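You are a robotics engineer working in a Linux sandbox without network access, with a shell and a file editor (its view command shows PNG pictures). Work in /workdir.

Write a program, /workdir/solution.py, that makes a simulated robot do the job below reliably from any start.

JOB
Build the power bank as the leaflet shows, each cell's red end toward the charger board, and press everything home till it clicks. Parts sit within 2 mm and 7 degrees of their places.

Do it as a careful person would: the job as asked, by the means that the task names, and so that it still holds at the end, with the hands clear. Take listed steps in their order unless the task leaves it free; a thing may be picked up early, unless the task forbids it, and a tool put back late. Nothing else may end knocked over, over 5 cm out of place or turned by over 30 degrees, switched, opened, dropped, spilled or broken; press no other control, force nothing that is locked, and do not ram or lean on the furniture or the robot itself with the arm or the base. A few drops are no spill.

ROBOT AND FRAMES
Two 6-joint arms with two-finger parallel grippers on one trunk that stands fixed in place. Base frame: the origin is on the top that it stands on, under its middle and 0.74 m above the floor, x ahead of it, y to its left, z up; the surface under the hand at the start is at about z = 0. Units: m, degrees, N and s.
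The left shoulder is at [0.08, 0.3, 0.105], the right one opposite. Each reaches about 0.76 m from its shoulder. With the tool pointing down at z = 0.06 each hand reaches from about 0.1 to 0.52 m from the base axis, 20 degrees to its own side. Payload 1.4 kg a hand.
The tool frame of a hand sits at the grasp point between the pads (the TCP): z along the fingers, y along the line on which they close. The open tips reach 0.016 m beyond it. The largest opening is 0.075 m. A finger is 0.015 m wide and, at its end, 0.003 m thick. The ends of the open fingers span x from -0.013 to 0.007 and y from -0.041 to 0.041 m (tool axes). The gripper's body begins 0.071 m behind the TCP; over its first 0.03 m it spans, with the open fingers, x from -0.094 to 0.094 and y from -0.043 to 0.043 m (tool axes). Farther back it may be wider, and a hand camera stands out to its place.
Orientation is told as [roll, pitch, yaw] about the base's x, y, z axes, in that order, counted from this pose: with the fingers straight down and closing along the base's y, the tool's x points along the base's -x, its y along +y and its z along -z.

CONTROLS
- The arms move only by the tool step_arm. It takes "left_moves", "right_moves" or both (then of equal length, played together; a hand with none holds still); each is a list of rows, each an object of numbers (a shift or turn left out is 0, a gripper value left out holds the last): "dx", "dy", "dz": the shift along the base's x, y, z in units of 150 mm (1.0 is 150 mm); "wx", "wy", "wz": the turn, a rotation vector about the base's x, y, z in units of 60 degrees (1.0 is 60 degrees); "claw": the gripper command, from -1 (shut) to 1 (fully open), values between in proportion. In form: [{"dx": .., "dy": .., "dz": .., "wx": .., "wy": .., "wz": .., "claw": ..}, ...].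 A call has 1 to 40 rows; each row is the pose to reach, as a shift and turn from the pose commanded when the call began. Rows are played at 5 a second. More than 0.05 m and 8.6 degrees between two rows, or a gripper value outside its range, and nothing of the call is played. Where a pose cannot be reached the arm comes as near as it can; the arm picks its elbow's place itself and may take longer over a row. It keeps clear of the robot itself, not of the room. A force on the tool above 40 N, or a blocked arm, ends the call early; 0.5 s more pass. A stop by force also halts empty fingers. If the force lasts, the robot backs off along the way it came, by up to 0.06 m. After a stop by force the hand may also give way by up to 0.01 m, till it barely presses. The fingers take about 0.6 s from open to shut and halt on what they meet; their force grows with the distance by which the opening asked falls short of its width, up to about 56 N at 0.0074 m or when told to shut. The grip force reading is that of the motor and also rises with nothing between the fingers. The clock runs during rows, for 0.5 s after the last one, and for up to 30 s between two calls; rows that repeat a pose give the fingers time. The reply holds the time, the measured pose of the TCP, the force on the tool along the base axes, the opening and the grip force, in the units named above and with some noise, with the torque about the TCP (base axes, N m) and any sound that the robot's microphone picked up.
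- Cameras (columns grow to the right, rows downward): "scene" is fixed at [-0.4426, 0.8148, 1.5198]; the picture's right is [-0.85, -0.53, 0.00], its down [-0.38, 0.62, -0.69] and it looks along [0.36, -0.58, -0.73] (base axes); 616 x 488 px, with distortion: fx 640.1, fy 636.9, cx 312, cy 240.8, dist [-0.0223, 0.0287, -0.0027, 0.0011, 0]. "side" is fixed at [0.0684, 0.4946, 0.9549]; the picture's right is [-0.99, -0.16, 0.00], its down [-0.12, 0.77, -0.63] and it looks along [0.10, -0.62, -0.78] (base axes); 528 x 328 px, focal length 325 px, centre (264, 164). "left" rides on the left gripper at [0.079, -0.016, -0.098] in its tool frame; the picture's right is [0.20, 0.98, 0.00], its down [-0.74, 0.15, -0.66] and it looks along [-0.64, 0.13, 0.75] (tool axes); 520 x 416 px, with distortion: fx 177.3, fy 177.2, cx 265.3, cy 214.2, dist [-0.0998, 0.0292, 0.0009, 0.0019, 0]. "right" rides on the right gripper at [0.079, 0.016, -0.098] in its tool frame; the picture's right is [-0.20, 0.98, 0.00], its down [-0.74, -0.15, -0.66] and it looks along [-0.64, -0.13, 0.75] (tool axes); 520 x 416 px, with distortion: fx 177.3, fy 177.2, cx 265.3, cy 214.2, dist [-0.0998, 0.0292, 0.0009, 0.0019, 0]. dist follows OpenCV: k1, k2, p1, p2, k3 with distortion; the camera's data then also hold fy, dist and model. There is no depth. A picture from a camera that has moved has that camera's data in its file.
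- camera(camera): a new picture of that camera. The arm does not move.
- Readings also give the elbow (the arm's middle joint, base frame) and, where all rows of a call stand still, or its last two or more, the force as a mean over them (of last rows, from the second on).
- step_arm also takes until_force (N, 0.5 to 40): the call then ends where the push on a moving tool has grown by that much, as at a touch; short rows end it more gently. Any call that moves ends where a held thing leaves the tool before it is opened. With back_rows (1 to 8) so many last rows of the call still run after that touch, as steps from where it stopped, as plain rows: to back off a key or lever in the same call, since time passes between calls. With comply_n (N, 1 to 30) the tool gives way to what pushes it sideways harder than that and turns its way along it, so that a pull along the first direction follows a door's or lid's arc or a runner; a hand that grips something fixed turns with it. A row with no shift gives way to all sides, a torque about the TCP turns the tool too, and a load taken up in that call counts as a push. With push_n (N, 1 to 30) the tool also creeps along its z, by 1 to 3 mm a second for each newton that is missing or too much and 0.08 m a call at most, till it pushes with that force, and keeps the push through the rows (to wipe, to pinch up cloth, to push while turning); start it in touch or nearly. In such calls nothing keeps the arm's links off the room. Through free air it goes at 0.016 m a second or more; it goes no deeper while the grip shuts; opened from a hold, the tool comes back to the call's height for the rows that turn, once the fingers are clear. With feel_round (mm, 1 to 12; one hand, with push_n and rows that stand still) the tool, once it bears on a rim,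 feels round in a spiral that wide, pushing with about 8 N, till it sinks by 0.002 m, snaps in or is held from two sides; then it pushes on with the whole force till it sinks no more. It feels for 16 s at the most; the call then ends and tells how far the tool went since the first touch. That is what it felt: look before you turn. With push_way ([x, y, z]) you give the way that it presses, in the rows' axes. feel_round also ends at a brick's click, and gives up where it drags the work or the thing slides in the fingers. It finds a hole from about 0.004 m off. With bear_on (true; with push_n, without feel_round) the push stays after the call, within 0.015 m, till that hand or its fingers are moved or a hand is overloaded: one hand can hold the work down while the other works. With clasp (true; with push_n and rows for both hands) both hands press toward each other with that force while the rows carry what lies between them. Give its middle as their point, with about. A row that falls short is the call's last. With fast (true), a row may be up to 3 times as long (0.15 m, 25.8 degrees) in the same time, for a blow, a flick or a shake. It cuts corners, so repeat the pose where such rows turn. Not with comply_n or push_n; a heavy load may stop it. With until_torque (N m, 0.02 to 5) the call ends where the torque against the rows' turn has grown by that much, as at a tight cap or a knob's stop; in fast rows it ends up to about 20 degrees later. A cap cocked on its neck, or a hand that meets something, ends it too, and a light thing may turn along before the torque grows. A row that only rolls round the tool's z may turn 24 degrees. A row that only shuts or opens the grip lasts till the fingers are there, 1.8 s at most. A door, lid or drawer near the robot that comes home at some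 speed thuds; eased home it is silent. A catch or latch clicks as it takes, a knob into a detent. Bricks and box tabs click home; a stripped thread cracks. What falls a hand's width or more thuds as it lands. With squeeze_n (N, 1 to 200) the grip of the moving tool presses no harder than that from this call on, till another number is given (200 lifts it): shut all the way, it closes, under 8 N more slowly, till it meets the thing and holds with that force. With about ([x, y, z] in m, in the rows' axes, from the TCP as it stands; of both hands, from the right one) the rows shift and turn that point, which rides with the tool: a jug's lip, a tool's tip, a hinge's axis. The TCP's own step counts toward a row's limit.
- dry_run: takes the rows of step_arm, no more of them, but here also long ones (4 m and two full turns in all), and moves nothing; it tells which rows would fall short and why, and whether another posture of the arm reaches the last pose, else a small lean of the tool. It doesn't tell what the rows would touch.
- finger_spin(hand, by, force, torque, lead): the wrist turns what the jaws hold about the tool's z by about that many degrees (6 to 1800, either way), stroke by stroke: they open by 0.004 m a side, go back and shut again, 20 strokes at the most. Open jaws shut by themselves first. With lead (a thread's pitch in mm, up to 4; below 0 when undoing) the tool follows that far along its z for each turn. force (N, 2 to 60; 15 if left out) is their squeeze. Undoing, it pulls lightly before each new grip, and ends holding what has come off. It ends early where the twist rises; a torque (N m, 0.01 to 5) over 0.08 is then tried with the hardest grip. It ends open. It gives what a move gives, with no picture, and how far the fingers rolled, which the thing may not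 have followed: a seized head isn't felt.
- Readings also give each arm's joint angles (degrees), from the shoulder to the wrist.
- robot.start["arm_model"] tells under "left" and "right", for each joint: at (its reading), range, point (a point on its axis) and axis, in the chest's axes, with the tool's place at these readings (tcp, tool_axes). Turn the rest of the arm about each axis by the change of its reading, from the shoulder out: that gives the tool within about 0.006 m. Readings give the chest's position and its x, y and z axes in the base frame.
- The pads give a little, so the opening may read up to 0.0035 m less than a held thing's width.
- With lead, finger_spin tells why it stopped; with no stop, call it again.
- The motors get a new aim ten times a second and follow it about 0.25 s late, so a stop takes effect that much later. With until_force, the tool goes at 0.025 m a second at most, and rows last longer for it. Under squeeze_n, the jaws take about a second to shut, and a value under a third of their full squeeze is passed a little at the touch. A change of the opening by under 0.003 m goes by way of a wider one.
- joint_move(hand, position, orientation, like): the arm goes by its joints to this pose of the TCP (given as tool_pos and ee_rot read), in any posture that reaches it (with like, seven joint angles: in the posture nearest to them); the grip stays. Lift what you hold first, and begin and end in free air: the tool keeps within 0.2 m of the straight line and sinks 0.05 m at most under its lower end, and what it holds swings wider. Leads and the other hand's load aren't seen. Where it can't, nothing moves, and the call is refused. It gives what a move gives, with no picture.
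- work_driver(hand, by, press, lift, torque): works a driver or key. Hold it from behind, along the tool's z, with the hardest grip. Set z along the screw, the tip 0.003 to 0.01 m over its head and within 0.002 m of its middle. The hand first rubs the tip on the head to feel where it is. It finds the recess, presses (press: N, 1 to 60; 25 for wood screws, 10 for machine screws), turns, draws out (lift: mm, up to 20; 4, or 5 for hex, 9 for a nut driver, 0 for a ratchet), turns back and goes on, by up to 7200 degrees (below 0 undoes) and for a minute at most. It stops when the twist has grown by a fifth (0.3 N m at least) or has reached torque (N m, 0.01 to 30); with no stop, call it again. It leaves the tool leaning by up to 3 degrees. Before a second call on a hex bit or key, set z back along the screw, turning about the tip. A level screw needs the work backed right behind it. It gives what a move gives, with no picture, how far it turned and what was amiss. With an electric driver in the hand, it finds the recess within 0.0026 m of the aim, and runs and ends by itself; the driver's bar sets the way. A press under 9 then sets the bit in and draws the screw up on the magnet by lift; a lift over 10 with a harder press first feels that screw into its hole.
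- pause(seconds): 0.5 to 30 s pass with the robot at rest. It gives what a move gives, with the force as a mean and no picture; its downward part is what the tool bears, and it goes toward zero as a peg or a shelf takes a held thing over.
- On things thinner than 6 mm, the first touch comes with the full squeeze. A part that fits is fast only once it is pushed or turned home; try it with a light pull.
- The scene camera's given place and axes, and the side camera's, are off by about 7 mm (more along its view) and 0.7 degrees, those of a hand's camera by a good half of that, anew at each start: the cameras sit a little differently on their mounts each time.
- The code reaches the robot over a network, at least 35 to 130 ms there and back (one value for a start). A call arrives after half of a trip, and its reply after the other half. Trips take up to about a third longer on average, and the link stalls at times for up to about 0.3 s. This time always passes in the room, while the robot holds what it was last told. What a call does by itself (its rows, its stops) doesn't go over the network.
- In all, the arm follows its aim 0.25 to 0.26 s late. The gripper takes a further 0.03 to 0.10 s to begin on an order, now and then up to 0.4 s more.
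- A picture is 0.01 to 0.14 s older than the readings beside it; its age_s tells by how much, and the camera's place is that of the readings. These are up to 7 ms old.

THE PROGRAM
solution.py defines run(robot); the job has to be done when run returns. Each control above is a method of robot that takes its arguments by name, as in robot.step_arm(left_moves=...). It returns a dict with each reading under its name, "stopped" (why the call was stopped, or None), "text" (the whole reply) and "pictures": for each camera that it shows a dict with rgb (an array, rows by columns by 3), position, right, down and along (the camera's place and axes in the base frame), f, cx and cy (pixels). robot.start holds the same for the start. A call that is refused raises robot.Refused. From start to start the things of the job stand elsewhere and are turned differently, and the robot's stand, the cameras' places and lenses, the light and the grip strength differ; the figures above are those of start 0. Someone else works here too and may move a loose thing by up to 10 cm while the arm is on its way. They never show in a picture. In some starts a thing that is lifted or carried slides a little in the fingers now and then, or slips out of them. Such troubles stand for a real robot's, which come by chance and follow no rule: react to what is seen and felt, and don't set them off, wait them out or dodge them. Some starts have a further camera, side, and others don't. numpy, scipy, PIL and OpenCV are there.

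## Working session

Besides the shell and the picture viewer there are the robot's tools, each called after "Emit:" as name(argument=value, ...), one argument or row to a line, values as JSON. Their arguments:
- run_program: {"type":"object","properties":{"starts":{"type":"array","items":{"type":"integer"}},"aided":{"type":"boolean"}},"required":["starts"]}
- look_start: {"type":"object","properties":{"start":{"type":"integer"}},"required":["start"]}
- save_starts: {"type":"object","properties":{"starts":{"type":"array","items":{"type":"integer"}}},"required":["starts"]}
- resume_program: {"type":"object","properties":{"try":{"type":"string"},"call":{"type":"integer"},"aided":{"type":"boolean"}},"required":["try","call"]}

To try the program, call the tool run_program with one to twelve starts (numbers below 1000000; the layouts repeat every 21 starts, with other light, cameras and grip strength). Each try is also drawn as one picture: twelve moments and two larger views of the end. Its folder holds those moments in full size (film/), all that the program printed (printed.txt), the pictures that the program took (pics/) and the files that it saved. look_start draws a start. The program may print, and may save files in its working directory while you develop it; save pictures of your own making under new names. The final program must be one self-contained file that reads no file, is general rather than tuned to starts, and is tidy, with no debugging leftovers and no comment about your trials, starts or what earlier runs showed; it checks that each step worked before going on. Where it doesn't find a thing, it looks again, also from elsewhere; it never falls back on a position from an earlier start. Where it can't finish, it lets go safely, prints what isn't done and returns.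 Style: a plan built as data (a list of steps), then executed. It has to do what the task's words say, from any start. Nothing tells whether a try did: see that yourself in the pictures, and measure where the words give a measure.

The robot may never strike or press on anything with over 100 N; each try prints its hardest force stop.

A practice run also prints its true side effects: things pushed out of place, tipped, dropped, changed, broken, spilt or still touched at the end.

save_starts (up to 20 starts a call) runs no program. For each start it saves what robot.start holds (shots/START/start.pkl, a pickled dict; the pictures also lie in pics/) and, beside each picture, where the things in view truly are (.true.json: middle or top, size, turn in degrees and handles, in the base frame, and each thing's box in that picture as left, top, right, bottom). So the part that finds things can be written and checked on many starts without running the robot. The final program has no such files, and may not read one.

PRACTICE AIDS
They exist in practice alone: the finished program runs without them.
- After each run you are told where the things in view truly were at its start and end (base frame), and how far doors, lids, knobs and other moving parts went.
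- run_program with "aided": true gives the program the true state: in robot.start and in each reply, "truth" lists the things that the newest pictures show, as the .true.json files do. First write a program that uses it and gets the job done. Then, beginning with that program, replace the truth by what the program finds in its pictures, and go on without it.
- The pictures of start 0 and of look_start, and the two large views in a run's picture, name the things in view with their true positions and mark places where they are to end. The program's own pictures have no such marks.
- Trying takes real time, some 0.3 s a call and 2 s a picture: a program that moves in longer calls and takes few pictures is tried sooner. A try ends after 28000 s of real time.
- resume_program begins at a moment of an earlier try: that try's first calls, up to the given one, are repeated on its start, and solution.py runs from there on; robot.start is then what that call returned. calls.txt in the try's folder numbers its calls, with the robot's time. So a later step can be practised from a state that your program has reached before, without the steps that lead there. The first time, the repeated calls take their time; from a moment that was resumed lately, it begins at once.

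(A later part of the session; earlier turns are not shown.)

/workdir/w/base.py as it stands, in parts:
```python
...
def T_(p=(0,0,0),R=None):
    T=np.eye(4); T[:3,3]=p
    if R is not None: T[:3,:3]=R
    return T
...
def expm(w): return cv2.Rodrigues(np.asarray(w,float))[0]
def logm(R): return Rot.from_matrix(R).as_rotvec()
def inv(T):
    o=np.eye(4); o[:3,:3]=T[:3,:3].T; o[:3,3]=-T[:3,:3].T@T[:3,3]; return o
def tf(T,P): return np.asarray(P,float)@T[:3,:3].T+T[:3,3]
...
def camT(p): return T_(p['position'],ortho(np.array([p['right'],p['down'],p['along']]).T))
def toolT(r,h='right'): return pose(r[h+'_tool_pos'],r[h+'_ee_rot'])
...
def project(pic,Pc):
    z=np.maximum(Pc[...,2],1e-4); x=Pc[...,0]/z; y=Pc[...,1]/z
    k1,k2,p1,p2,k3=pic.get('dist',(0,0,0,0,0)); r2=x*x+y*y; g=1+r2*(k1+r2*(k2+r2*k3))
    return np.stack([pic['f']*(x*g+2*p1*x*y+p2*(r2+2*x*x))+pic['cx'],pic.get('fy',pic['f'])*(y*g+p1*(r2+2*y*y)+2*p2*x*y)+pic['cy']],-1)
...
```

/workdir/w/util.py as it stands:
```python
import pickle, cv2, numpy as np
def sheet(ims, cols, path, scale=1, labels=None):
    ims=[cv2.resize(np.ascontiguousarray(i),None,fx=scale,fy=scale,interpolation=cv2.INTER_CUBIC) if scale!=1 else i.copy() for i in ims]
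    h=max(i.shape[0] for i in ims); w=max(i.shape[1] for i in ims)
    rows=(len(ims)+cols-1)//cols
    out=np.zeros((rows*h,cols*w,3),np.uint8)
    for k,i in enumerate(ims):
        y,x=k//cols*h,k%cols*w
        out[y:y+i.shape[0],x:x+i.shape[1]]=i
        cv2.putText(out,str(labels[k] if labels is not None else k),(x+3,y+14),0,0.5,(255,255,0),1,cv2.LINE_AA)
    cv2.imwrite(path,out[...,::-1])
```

View /workdir/w/a.png

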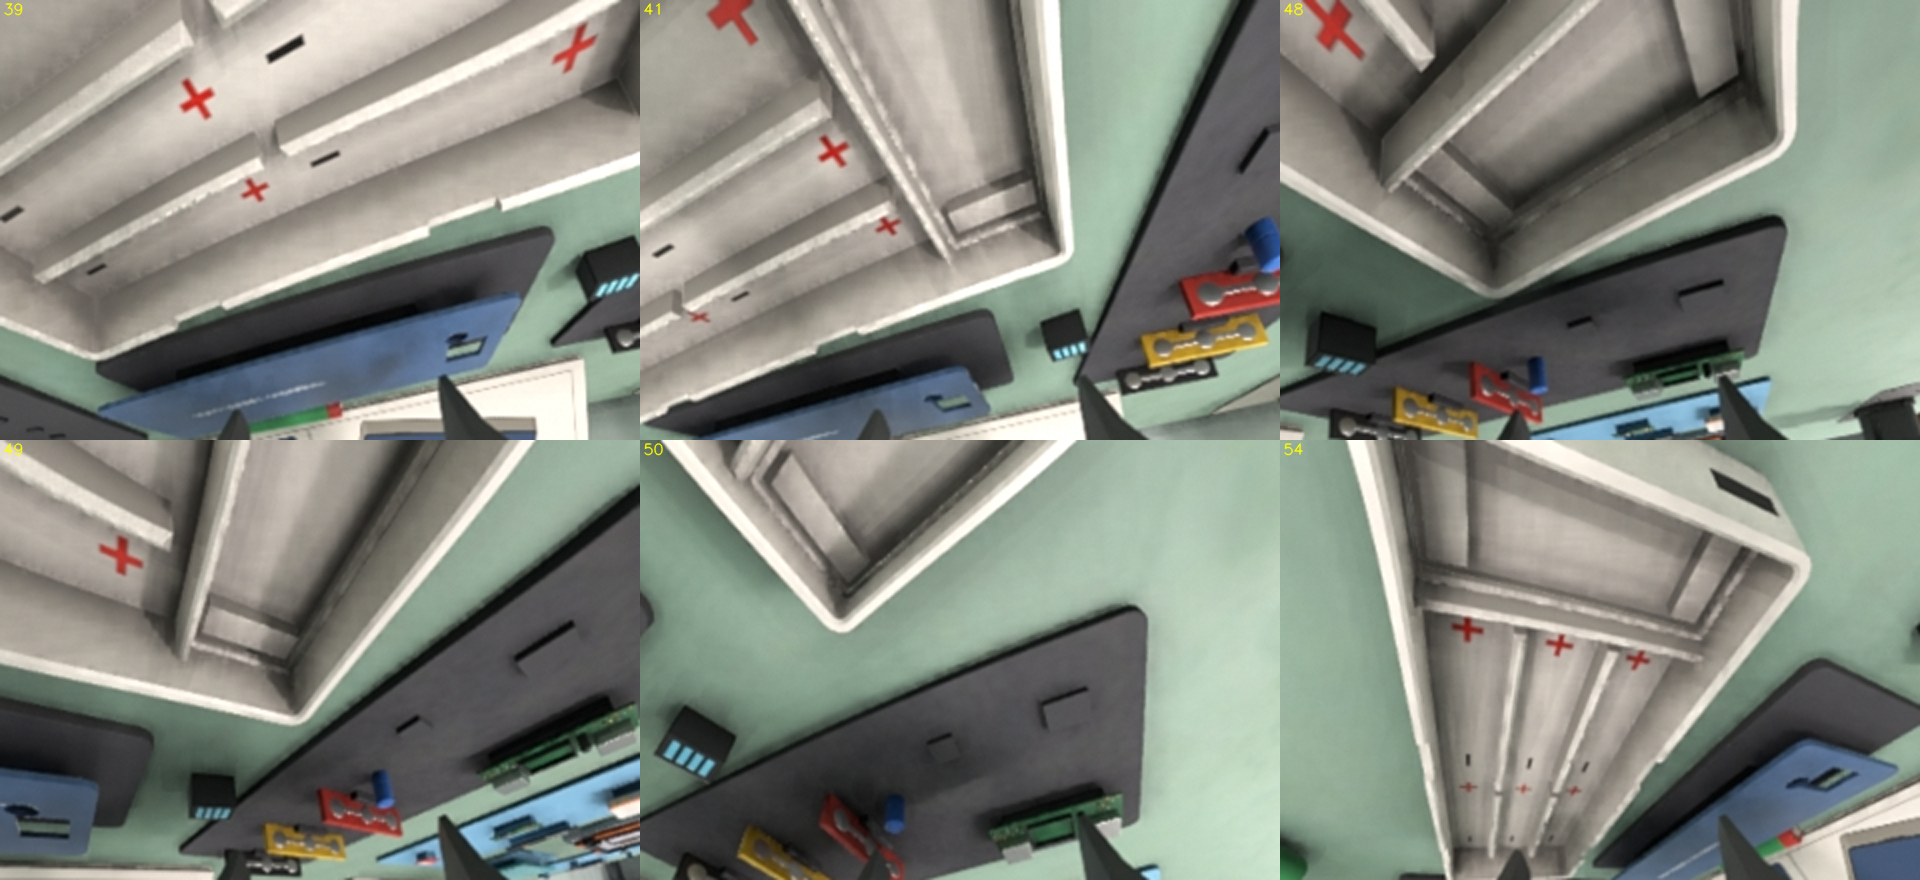

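View /workdir/w/b.png

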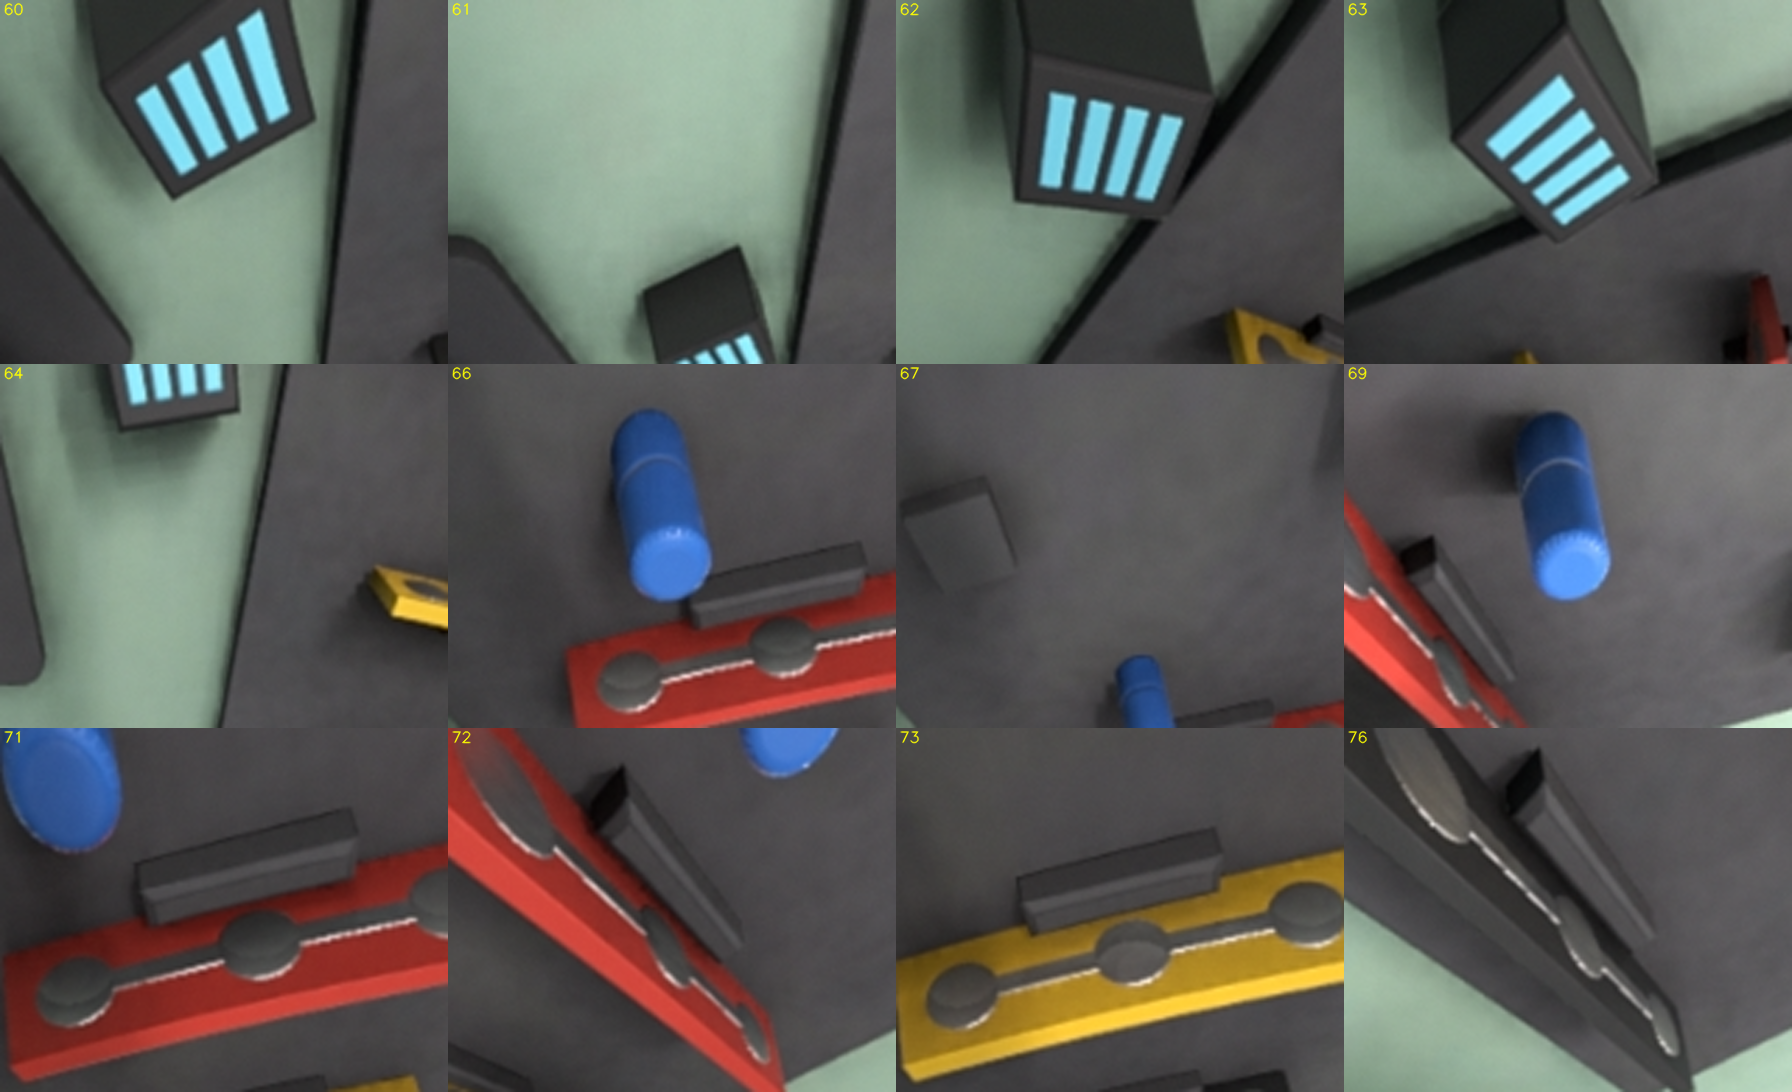

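```bash
cd /workdir; cat > w/vis0.py <<'EOF'
from base import *
MM=1e-3
def chans(pic):
    if '_c' not in pic: pic['_c']=pic['rgb'].astype(np.float32)
    return pic['_c']
def samp(img,uv):
    sh=uv.shape[:-1]; m=uv.reshape(-1,2).astype(np.float32); n=len(m); w=1024; pad=(-n)%w
    m=np.vstack([m,np.zeros((pad,2),np.float32)]).reshape(-1,w,2)
    o=cv2.remap(img,m,None,cv2.INTER_CUBIC,borderMode=cv2.BORDER_REPLICATE)
    return o.reshape((-1,)+img.shape[2:])[:n].reshape(sh+img.shape[2:])
def rrect(L,W,r,z,step=2.5,sign=1,skip=None):
    P=[];Tn=[];I=[]
    for sy in (1,-1):
        for x in np.arange(-L/2+r+step/2,L/2-r,step):
            if skip and skip(x): continue
            P.append((x,sy*W/2,z));Tn.append((1,0,0));I.append((0,-sy*sign,0))
        for y in np.arange(-W/2+r+step/4,W/2-r,step/2):
            P.append((sy*L/2,y,z));Tn.append((0,1,0));I.append((-sy*sign,0,0))
    return np.array(P)*MM,np.array(Tn,float),np.array(I,float)
def cat(*ms): return tuple(np.vstack(x) for x in zip(*ms))
def normals(pic,T,P,Tn,I):
    Pc=tf(T,P); uv=project(pic,Pc)
    t=project(pic,tf(T,P+Tn*1e-4))-uv; t/=np.linalg.norm(t,axis=1)[:,None]+1e-12
    n=np.stack([-t[:,1],t[:,0]],1); i=project(pic,tf(T,P+I*1e-4))-uv
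    n*=np.sign((n*i).sum(1))[:,None]
    h,w=pic['rgb'].shape[:2]
    ok=(Pc[:,2]>0.01)&(uv[:,0]>4)&(uv[:,0]<w-5)&(uv[:,1]>4)&(uv[:,1]<h-5)&(np.hypot(Pc[:,0],Pc[:,1])<2.2*Pc[:,2])
    return Pc,uv,n,t,ok
def measure(img,uv,n,t,L,g0):
    s=np.arange(-L-1,L+1.01,0.5)
    pts=uv[:,None,None]+s[None,:,None,None]*n[:,None,None]+np.array([-1,0,1.])[None,None,:,None]*t[:,None,None]
    pr=samp(img,pts).mean(2)
    g=pr[:,2:]-pr[:,:-2]; s=s[1:-1]
    pk=(g[:,1:-1]>=g[:,:-2])&(g[:,1:-1]>g[:,2:])
    sc=np.where(pk,np.minimum(g[:,1:-1],3*g0)*np.exp(-0.5*(s[1:-1]/(0.8*L))**2),-1)
    k=sc.argmax(1)+1; r=np.arange(len(k))
    a,b,c=g[r,k-1],g[r,k],g[r,k+1]
    off=0.5*(a-c)/np.minimum(a-2*b+c,-1e-6)
    return s[k]+0.5*np.clip(off,-1,1),np.where(sc[r,k-1]>0,np.clip(b/g0-0.3,0,1),0)
def jac(pic,T,P,n):
    Pc=tf(T,P); uv=project(pic,Pc); e=1e-5
    G=np.stack([((project(pic,Pc+e*a)-uv)*n).sum(1)/e for a in np.eye(3)],1)
    return np.hstack([G,np.cross(Pc-T[:3,3],G)])
def refine(pic,img,M,T,ranges=(8,6,4,3,2,2,2),g0=12,mask=None,sig=(0.01,0.01,0.005,0.06,0.06,0.06)):
    P,Tn,I=M; T=T.copy()
    for L in ranges:
        Pc,uv,n,t,ok=normals(pic,T,P,Tn,I)
        if mask is not None: ok&=samp(mask,uv)<0.05
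        if ok.sum()<10: return T,0,9,None
        d,w=measure(img,uv[ok],n[ok],t[ok],L,g0); Jm=jac(pic,T,P[ok],n[ok]); x=np.zeros(6)
        for c in (L,L/2,L/4,L/6):
            r=d-Jm@x; ww=w/(1+(r/c)**2)**2
            x=np.linalg.solve(Jm.T@(Jm*ww[:,None])+np.diag(0.5/np.square(sig)),Jm.T@(ww*d))
        T=T_(T[:3,3]+x[:3],expm(x[3:])@T[:3,:3])
    r=d-Jm@x; good=(np.abs(r)<0.7)&(w>0.3)
    return T,good.mean(),np.sqrt(np.mean(r[good]**2)) if good.any() else 9,(np.where(ok)[0],r,w,Jm)
def coarse(pic,img,M,T,rng=22,mask=None):
    P,Tn,I=M; b=cv2.GaussianBlur(img,(0,0),1.0)
    gx=cv2.Sobel(b,cv2.CV_32F,1,0)/8; gy=cv2.Sobel(b,cv2.CV_32F,0,1)/8
    best=(-1,T); h,w=img.shape; f=pic['f']
    a=np.arange(-rng,rng+1,1.5)/f
    for roll in np.radians(np.arange(-6,6.1,2)):
      for sc in (0.95,1,1.05):
        ray=T[:3,3]/np.linalg.norm(T[:3,3]); T1=T_(T[:3,3]*sc,expm(ray*roll)@T[:3,:3])
        Pc,uv,n,t,ok=normals(pic,T1,P[::2],Tn[::2],I[::2])
        if mask is not None: ok&=samp(mask,uv)<0.05
        if ok.sum()<10: continue
        Pc,uv,n=Pc[ok],uv[ok],n[ok]
        dx=(project(pic,Pc@expm([0,1e-3,0]).T)-uv)/1e-3; dy=(project(pic,Pc@expm([1e-3,0,0]).T)-uv)/1e-3
        Q=uv[None,None]+a[:,None,None,None]*dx+a[None,:,None,None]*dy
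        xi=np.clip(np.rint(Q[...,0]).astype(int),0,w-1); yi=np.clip(np.rint(Q[...,1]).astype(int),0,h-1)
        S=np.clip((gx[yi,xi]*n[:,0]+gy[yi,xi]*n[:,1])/15,-0.3,1).mean(-1)
        i,j=np.unravel_index(S.argmax(),S.shape)
        if S[i,j]>best[0]: best=(S[i,j],T_(R=expm([a[j],a[i],0]))@T1)
    return best[1]
def grip_mask(pics):
    m=np.max([p['rgb'].max(2) for p in pics],0)<125
    n,lab=cv2.connectedComponents(m.astype(np.uint8)); m=lab==lab[400,270]
    return cv2.dilate(m.astype(np.uint8),np.ones((7,7),np.uint8)).astype(np.float32)
def truthT(t): return T_([t['centre'][0],t['centre'][1],t['foot_top_z'][0]],expm([0,0,np.radians(t['yaw'])]))
def ortho_img(pic,T,xr,yr,z,res=0.125):
    X,Y=np.meshgrid(np.arange(xr[0],xr[1],res),np.arange(yr[1],yr[0],-res))
    Pc=tf(T,np.stack([X,Y,np.full_like(X,z)],-1)*MM); uv=project(pic,Pc).astype(np.float32)
    uv[(Pc[...,2]<0.01)|(np.hypot(Pc[...,0],Pc[...,1])>2.3*Pc[...,2])]=-99
    return cv2.remap(pic['rgb'],uv,None,cv2.INTER_CUBIC)
def grid(im,xr,yr,res=0.125,step=5):
    im=im.copy()
    for x in range(int(np.ceil(xr[0]/step))*step,int(xr[1])+1,step):
        u=int(round((x-xr[0])/res)); im[::6,min(u,im.shape[1]-1)]=(0,0,255); 
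        if x%(2*step)==0: cv2.putText(im,str(x),(u+1,im.shape[0]-3),0,0.4,(255,0,255),1)
    for y in range(int(np.ceil(yr[0]/step))*step,int(yr[1])+1,step):
        v=int(round((yr[1]-y)/res)); im[min(v,im.shape[0]-1),::6]=(0,0,255)
        if y%(2*step)==0: cv2.putText(im,str(y),(1,v-1),0,0.4,(255,0,255),1)
    return im
EOF
cat > w/fit_shell.py <<'EOF'
import sys; sys.path.insert(0,'/workdir/w')
from util import *; from vis0 import *
np.set_printoptions(precision=2,suppress=True,linewidth=160)
M=cat(rrect(178,68,4,24),rrect(173.6,63.6,3,24,sign=-1))
for run in ('006_start12','006_start13','006_start5'):
    D=pickle.load(open(f'runs/{run}/log.pkl','rb')); L=D['log']
    mask=grip_mask([l['pic'] for l in L[5:]])
    out={}; ims=[]
    for k,l in enumerate(L):
        if not l['name'].startswith('white'): continue
        t=[x for x in l['truth'] if 'shell' in x['name']][0]; pic=l['pic']
        Tw=truthT(t); T0=inv(camT(pic))@Tw; img=np.ascontiguousarray(chans(pic)[...,0])
        T=coarse(pic,img,M,T0,mask=mask)
        T,q,rms,_=refine(pic,img,M,T,ranges=(6,5,4,3,3,2,2,2),mask=mask)
        out[k]=(T,q,rms,Tw)
        C=Tw@inv(T); tool=toolT(l['r']); tt=C@inv(camT(pic))@tool
        if k%4==0: print(k,'%.2f %.2f'%(q,rms),(tt[:3,3]-tool[:3,3])*1000,np.degrees(logm(tt[:3,:3]@tool[:3,:3].T)),l['r']['right_ee_rot'])
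    print(np.array([o[1] for o in out.values()]))
    pickle.dump(out,open(f'w/shell_{run}.pkl','wb'))
EOF
time python3 w/fit_shell.py
```

```text
8 0.61 0.30 [-1.11 -0.88 -3.72] [ 3.15 -2.26 -0.98] [0.6, -12.7, -35.2]
12 0.71 0.33 [-3.3   0.69 -7.94] [ 2.33 -1.92 -2.11] [10.6, 12.3, 42.6]
16 0.77 0.33 [-2.08  1.63 -6.08] [ 1.72 -2.83 -2.17] [-0.3, 15.2, -32.9]
20 0.79 0.36 [-3.15  1.46 -4.3 ] [ 2.75 -1.64 -0.88] [-6.2, -6.3, 46.0]
24 0.80 0.34 [-1.73  0.65 -4.71] [ 2.89 -2.58 -1.3 ] [-7.1, -2.3, -39.2]
28 0.65 0.26 [-3.89  0.56 -4.84] [ 2.69 -0.72 -1.15] [1.5, -3.5, 36.7]
32 0.81 0.35 [ 0.95 -0.24 -3.8 ] [ 2.29 -1.88 -1.76] [4.8, 14.9, -47.9]
36 0.75 0.32 [-3.53  0.48 -7.45] [ 2.93  0.04 -1.21] [-4.8, 2.3, 50.2]
40 0.49 0.23 [-0.65 -1.85 -2.81] [4.41 0.33 2.16] [0.4, -35.4, 0.1]
44 0.91 0.12 [ 12.41 -22.12 -32.11] [ 6.16 -2.15  0.29] [-0.5, -9.8, 0.1]
48 0.69 0.15 [ 0.71 -8.67  8.1 ] [ 4.82  1.13 -0.09] [0.6, -34.9, 79.7]
52 0.70 0.33 [  3.5    2.74 -32.82] [-6.91  4.28 -3.21] [0.2, -14.7, 0.7]
56 0.52 0.31 [-1.71  0.37 -6.94] [ 3.65 -2.23 -0.48] [-0.2, -34.6, -79.8]
[0.75 0.69 0.61 0.63 0.58 0.77 0.71 0.6  0.68 0.9  0.77 0.59 0.74 0.76 0.79 0.65 0.71 0.81 0.8  0.86 0.67 0.8  0.65 0.5  0.81 0.92 0.81 0.66 0.67 0.91 0.75
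 0.92 0.87 0.87 0.49 0.53 0.38 0.57 0.91 0.9  0.48 0.52 0.69 0.79 0.86 0.86 0.7  0.72 0.69 0.69 0.52 0.11 0.72]
8 0.59 0.24 [ 0.36 -0.04  0.43] [ 0.11 -2.08  1.13] [1.3, -13.6, -35.6]
12 0.66 0.28 [-0.73  3.54 -3.15] [ 0.29 -1.74  1.  ] [10.7, 12.2, 42.7]
16 0.73 0.39 [ 2.27 -0.02 -4.3 ] [ 0.64 -2.63  1.08] [-0.4, 14.9, -32.9]
20 0.63 0.29 [-2.61  5.33  0.01] [-0.67 -1.62  1.3 ] [-6.3, -6.4, 45.8]
24 0.65 0.32 [-1.46 -1.11 -3.78] [ 0.49 -5.12  1.49] [-6.8, -2.3, -39.4]
28 0.67 0.32 [ 0.36  3.13 -1.87] [0.29 0.37 1.11] [1.5, -3.6, 36.6]
32 0.66 0.31 [ 2.3  -0.91 -4.15] [-0.22 -1.57  1.2 ] [5.1, 14.8, -47.9]
36 0.72 0.37 [-0.7   6.05 -3.63] [0.13 0.54 1.45] [-4.8, 2.4, 50.1]
[0.68 0.76 0.59 0.72 0.7  0.64 0.66 0.65 0.68 0.81 0.73 0.69 0.65 0.65 0.63 0.59 0.6  0.76 0.65 0.51 0.65 0.71 0.67 0.72 0.73 0.71 0.66 0.73 0.67 0.73 0.72]
8 0.67 0.35 [ 5.85 -4.1  -5.21] [ 2.92  3.25 -0.97] [1.5, -13.4, -35.7]
12 0.73 0.31 [ 7.41  2.2  -3.65] [-0.47  1.37 -1.57] [10.3, 11.8, 42.3]
16 0.70 0.27 [ 6.88 -4.37 -2.43] [ 0.53  1.38 -1.53] [-0.1, 14.9, -33.2]
20 0.73 0.34 [ 7.53  4.58 -5.78] [-0.02  3.48 -1.03] [-6.4, -6.3, 45.8]
24 0.70 0.31 [ 4.19 -1.32 -2.37] [ 1.73  1.27 -1.04] [-6.9, -2.5, -39.3]
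28 0.72 0.35 [ 8.29 -0.29 -5.61] [ 0.05  3.54 -0.83] [1.5, -3.7, 36.9]
32 0.74 0.34 [ 8.09 -1.   -4.5 ] [ 1.76  4.35 -1.28] [5.0, 14.8, -47.7]
36 0.80 0.39 [ 7.17  2.2  -6.68] [-0.47  2.59 -0.93] [-4.8, 2.3, 50.3]
[0.69 0.82 0.67 0.79 0.71 0.7  0.73 0.82 0.65 0.86 0.7  0.7  0.75 0.7  0.73 0.48 0.64 0.78 0.7  0.57 0.66 0.82 0.72 0.72 0.81 0.78 0.74 0.81 0.74 0.85 0.8 ]
real	0m10.034s
user	0m9.912s
sys	0m0.199s
```

```bash
cd /workdir; cat > w/o1.py <<'EOF'
import sys; sys.path.insert(0,'/workdir/w')
from util import *; from vis0 import *
xr=(-95,95); yr=(-38,38); res=0.125
rows=[]
for z in (24,2.5,9):
  acc=[]
  for run in ('006_start12','006_start13','006_start5'):
    D=pickle.load(open(f'runs/{run}/log.pkl','rb')); L=D['log']; F=pickle.load(open(f'w/shell_{run}.pkl','rb'))
    for k in range(6,37,2):
        if F[k][1]>0.6: acc.append(ortho_img(L[k]['pic'],F[k][0],xr,yr,z,res))
  m=np.median(np.array(acc),0).astype(np.uint8)
  rows.append(grid(m,xr,yr,res,10))
sheet(rows,1,'w/a.png',0.9,(24,2.5,9))
EOF
time python3 w/o1.py
```

```text
real	0m13.517s
user	0m12.774s
sys	0m2.063s
```

View /workdir/w/a.png

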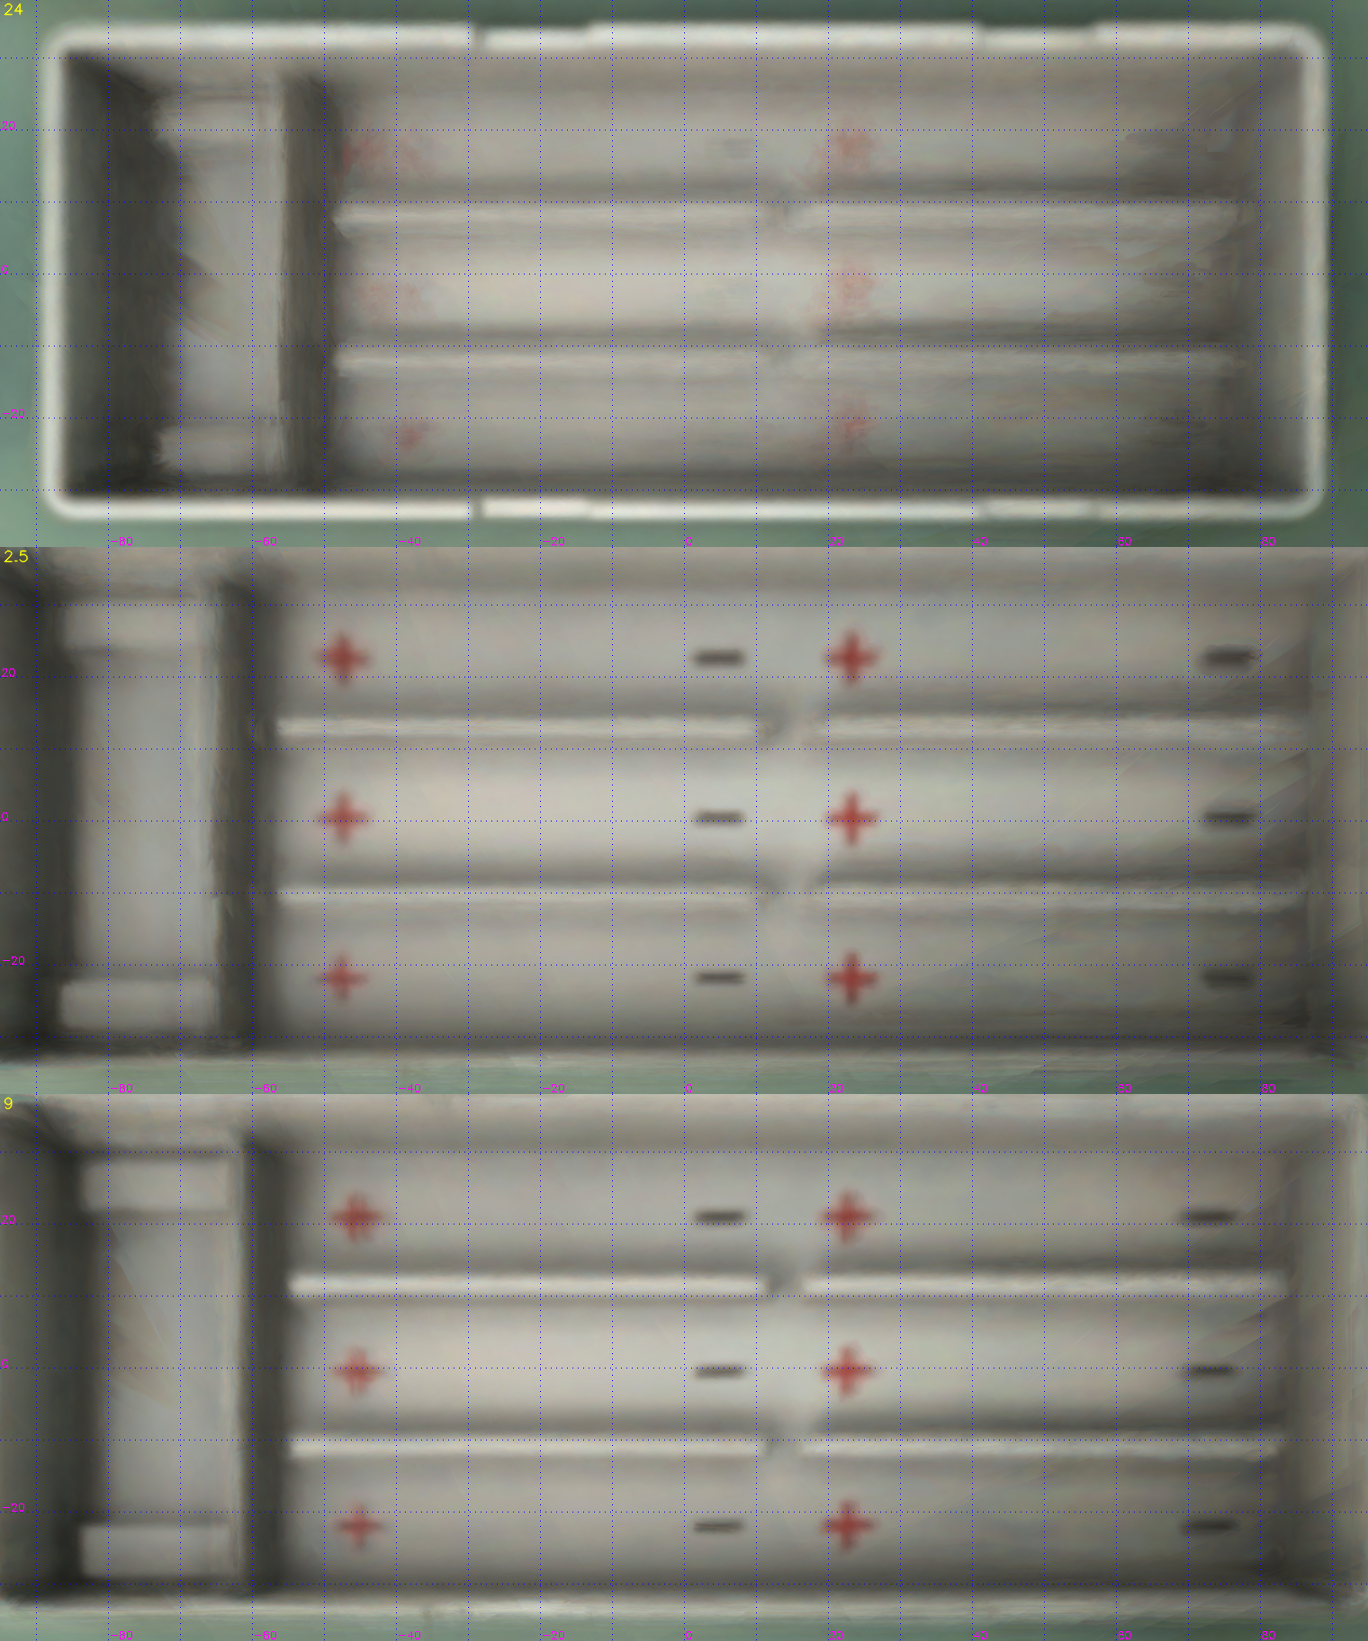

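```bash
cd /workdir; cat > w/ba.py <<'EOF'
from vis0 import *
from util import sheet
np.set_printoptions(precision=2,suppress=True,linewidth=160)
CH={'R':(1,0,0),'L':(.33,.34,.33),'-L':(-.33,-.34,-.33),'-G':(0,-1,0),'RG':(1,-1,0),'YB':(.5,.5,-1),'RB':(1,0,-1),'BR':(-1,0,1),'GR':(-.5,1,-.5),'B':(0,0,1),'-B':(0,0,-1),'G':(0,1,0),'-R':(-1,0,0)}
def seg(a,b,inw,ch='L',kind=0,n=None,step=2.0,face=None):
    a=np.array(a,float);b=np.array(b,float); l=np.linalg.norm(b-a); n=n or max(1,int(round(l/step)))
    u=(np.arange(n)+0.5)/n
    return dict(P=(a+u[:,None]*(b-a))*MM,T=np.tile((b-a)/l,(n,1)),I=np.tile(np.array(inw,float),(n,1)),ch=np.tile(CH[ch],(n,1)),kind=np.full(n,kind),face=np.tile(np.array(face if face is not None else (0,0,0),float),(n,1)))
def join(es):
    o={k:np.concatenate([e[k] for e in es]) for k in es[0]}; o['id']=np.concatenate([np.full(len(e['P']),i) for i,e in enumerate(es)]); return o
def hidden(P,C,boxes):
    d=C-P; h=np.zeros(len(P),bool)
    for lo,hi in boxes:
        with np.errstate(divide='ignore',invalid='ignore'):
            t1=(np.array(lo)*MM-P)/d; t2=(np.array(hi)*MM-P)/d
        a=np.minimum(t1,t2).max(1); b=np.maximum(t1,t2).min(1)
        h|=(b-np.maximum(a,0))*np.linalg.norm(d,axis=1)>0.6*MM
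    return h
def meas(rgb,uv,n,t,ch,kind,L,g0=10):
    s=np.arange(-L-2,L+2.01,0.5)
    pts=uv[:,None,None]+s[None,:,None,None]*n[:,None,None]+np.array([-.8,0,.8])[None,None,:,None]*t[:,None,None]
    pr=(samp(rgb,pts).mean(2)*ch[:,None]).sum(-1)
    g=np.where(kind[:,None]==0,pr[:,4:-2]-pr[:,2:-4],pr[:,3:-3]-0.5*(pr[:,6:]+pr[:,:-6])); s=s[3:-3]
    pk=(g[:,1:-1]>=g[:,:-2])&(g[:,1:-1]>g[:,2:])
    sc=np.where(pk,np.minimum(g[:,1:-1],3*g0)*np.exp(-0.5*(s[1:-1]/(0.8*L))**2),-1)
    k=sc.argmax(1)+1; r=np.arange(len(k)); a,b,c=g[r,k-1],g[r,k],g[r,k+1]
    off=0.5*(a-c)/np.minimum(a-2*b+c,-1e-6)
    return s[k]+0.5*np.clip(off,-1,1),np.where(sc[r,k-1]>0,np.clip(b/g0-0.3,0,1),0)
def vis(v,M,boxes):
    Pc,uv,n,t,ok=normals(v['pic'],v['T'],M['P'],M['T'],M['I']); C=inv(v['T'])[:3,3]
    ok&=~hidden(M['P'],C,boxes)
    d=C-M['P']; d/=np.linalg.norm(d,axis=1)[:,None]
    ok&=((M['face']*d).sum(1)>0.1)|~M['face'].any(1)
    if v.get('mask') is not None: ok&=samp(v['mask'],uv)<0.05
    return uv,n,t,ok
def bundle(views,model,par,free,ranges=(3,3,2,2,2,1.5),sig=(0.01,0.01,0.01,0.06,0.06,0.06),verbose=True,psig=3.0):
    par=dict(par)
    for L in ranges:
        M,boxes=model(par); dP=[(model({**par,k:par[k]+0.01})[0]['P']-M['P'])/0.01 for k in free]
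        H=np.eye(len(free)+1)/psig**2; b=np.zeros(len(free)+1); keep=[]
        for v in views:
            uv,n,t,ok=vis(v,M,boxes)
            if ok.sum()<8: v['q']=0; continue
            d,w=meas(chans(v['pic']),uv[ok],n[ok],t[ok],M['ch'][ok],M['kind'][ok],L)
            Jm=jac(v['pic'],v['T'],M['P'][ok],n[ok])
            Jp=np.stack([(Jm[:,:3]*(p[ok]@v['T'][:3,:3].T)).sum(1) for p in dP]+[(M['kind'][ok]==0)*1.0],1)
            x=np.zeros(6); Pr=np.diag(0.1/np.square(sig))
            for c in (L,L/2,L/3,L/4):
                ww=w/(1+((d-Jm@x)/c)**2)**2; A=Jm.T@(Jm*ww[:,None])+Pr
                x=np.linalg.solve(A,Jm.T@(ww*d))
            B=Jm.T@(Jp*ww[:,None]); Ai=np.linalg.inv(A)
            H+=Jp.T@(Jp*ww[:,None])-B.T@Ai@B; b+=Jp.T@(ww*d)-B.T@x
            r=d-Jm@x; good=(np.abs(r)<0.6)&(w>0.3); v['q']=good.mean(); v['rms']=np.sqrt(np.mean(r[good]**2)) if good.any() else 9
            v['res']=(M['id'][ok],r,w)
            keep.append((v,x,Ai@B))
        dp=np.linalg.solve(H,b)
        for k,e in zip(free,dp): par[k]+=e
        for v,x,AB in keep:
            x=x-AB@dp; v['T']=T_(v['T'][:3,3]+x[:3],expm(x[3:])@v['T'][:3,:3])
    if verbose:
        sd=np.sqrt(np.diag(np.linalg.inv(H)))*0.3
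        print(' '.join('%s=%.2f(%.2f)'%(k,par[k],s) for k,s in zip(free,sd)),'bias px %.2f'%dp[-1])
        print('q %.2f rms %.2f'%(np.median([v['q'] for v in views]),np.median([v.get('rms',9) for v in views])))
    return par
def overlay(v,M,boxes,sc=4,pad=12,box=None):
    uv,n,t,ok=vis(v,M,boxes); im=v['pic']['rgb']; q=uv[ok]
    x0,y0=np.maximum(q.min(0)-pad,0).astype(int); x1,y1=(q.max(0)+pad).astype(int)
    if box: x0,y0,x1,y1=box
    o=cv2.resize(im[y0:y1,x0:x1],None,fx=sc,fy=sc,interpolation=cv2.INTER_CUBIC)
    for p in q: cv2.circle(o,(int(((p[0]-x0+.5)*sc-.5)*16),int(((p[1]-y0+.5)*sc-.5)*16)),16,(255,0,255),-1,cv2.LINE_AA,4)
    return o
EOF
cat > w/ba_shell.py <<'EOF'
import sys; sys.path.insert(0,'/workdir/w')
from ba import *
def model(p):
    E=[]; L=p['L']/2;W=p['W']/2; t=p['t']; z=24
    for s in (1,-1):
        for a,b,zz,n in ((-84,-30,z,22),(-12,40.5,z,22),(58.5,84,z,10),(-27.5,-14.5,p['zn'],5),(43,56,p['zn'],5)):
            E+=[seg((a,s*W,zz),(b,s*W,zz),(0,-s,0),'R',n=n),seg((a,s*(W-t),zz),(b,s*(W-t),zz),(0,s,0),'R',n=n)]
        te=p['te%d'%(s>0)]
        E+=[seg((s*L,-29,z),(s*L,29,z),(-s,0,0),'R',n=30),seg((s*(L-te),-29,z),(s*(L-te),29,z),(s,0,0),'R',n=30)]
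        for a,b in ((-52,9),(19,79)):
            E+=[seg((a,s*p['yr'],p['zr']),(b,s*p['yr'],p['zr']),(0,1,0),'L',1,n=12)]
    zf=p['zf']
    for y in (-p['pitch'],0,p['pitch']):
        for x in (p['xp0'],p['xp1']):
            for s in (1,-1):
                E+=[seg((x+s*1.6,y,zf),(x+s*3,y,zf),(0,1,0),'-G',1,n=2),seg((x,y+s*1.6,zf),(x,y+s*3,zf),(1,0,0),'-G',1,n=2)]
        for x in (p['xm0'],p['xm1']):
            E+=[seg((x-2,y,zf),(x+2,y,zf),(0,1,0),'-G',1,n=3),seg((x-p['lm'],y-.1,zf),(x-p['lm'],y+.1,zf),(1,0,0),'-G',n=1),seg((x+p['lm'],y-.1,zf),(x+p['lm'],y+.1,zf),(-1,0,0),'-G',n=1)]
    E+=[seg((p['xw'],-28,p['zw']),(p['xw'],28,p['zw']),(1,0,0),'L',1,n=20)]
    B=[((-L,W-t,0),(L,W,22)),((-L,-W,0),(L,-W+t,22)),((-L,-W,0),(-L+t,W,24)),((L-t,-W,0),(L,W,24)),((p['xw']-1,-W,0),(p['xw']+1,W,p['zw']-.3))]
    return join(E),B
par=dict(L=178,W=68,t=2.6,te0=2.6,te1=2.6,zn=22.5,yr=11,zr=9,zf=3,pitch=21.8,xp0=-47,xp1=23,xm0=5,xm1=75,lm=3.5,xw=-61,zw=12)
views=[]
for run in ('006_start12','006_start13','006_start5'):
    D=pickle.load(open(f'runs/{run}/log.pkl','rb')); L=D['log']; F=pickle.load(open(f'w/shell_{run}.pkl','rb'))
    mask=grip_mask([l['pic'] for l in L[5:]])
    for k in F:
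        if k<38 or k in (39,41,42,45,46,47,54,55,56): views.append(dict(pic=L[k]['pic'],T=F[k][0],mask=mask,run=run,k=k,r=L[k]['r'],Tw=F[k][3]))
par=bundle(views,model,par,[k for k in par if k!='L'],ranges=(4,4,3,3,3,2,2,2,2,1.5))
print(np.array([v['q'] for v in views]))
M,B=model(par)
pickle.dump(([{k:v for k,v in w.items() if k not in('pic','mask')}|{'cam':camT(w['pic'])} for w in views],par),open('w/shell_views.pkl','wb'))
sheet([overlay(views[k],M,B,3) for k in (3,10,33,37)],2,'w/a.png')
EOF
time python3 w/ba_shell.py
```

```text
W=67.60(0.02) t=1.14(0.03) te0=1.04(0.05) te1=1.02(0.05) zn=22.01(0.03) yr=11.08(0.01) zr=10.81(0.04) zf=3.76(0.03) pitch=22.16(0.01) xp0=-47.11(0.02) xp1=23.29(0.02) xm0=5.06(0.05) xm1=75.54(0.04) lm=2.63(0.04) xw=-59.66(0.02) zw=15.85(0.03) bias px -0.56
q 0.53 rms 0.25
[0.62 0.55 0.62 0.56 0.47 0.53 0.55 0.6  0.61 0.57 0.64 0.58 0.58 0.54 0.52 0.56 0.63 0.62 0.57 0.36 0.57 0.51 0.52 0.53 0.5  0.54 0.51 0.59 0.53 0.56 0.44
 0.47 0.4  0.36 0.24 0.41 0.44 0.44 0.59 0.6  0.57 0.6  0.49 0.58 0.55 0.5  0.48 0.5  0.54 0.51 0.55 0.54 0.54 0.48 0.46 0.48 0.55 0.58 0.51 0.52 0.43 0.46
 0.54 0.52 0.52 0.57 0.56 0.5  0.54 0.45 0.47 0.53 0.56 0.51 0.6  0.53 0.48 0.46 0.49 0.26 0.51 0.55 0.56 0.57 0.47 0.5  0.48 0.56 0.58 0.54 0.52 0.44 0.44
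 0.59 0.54 0.57 0.58 0.57 0.45 0.55 0.47 0.51 0.52]
real	0m4.885s
user	0m4.723s
sys	0m0.344s
```

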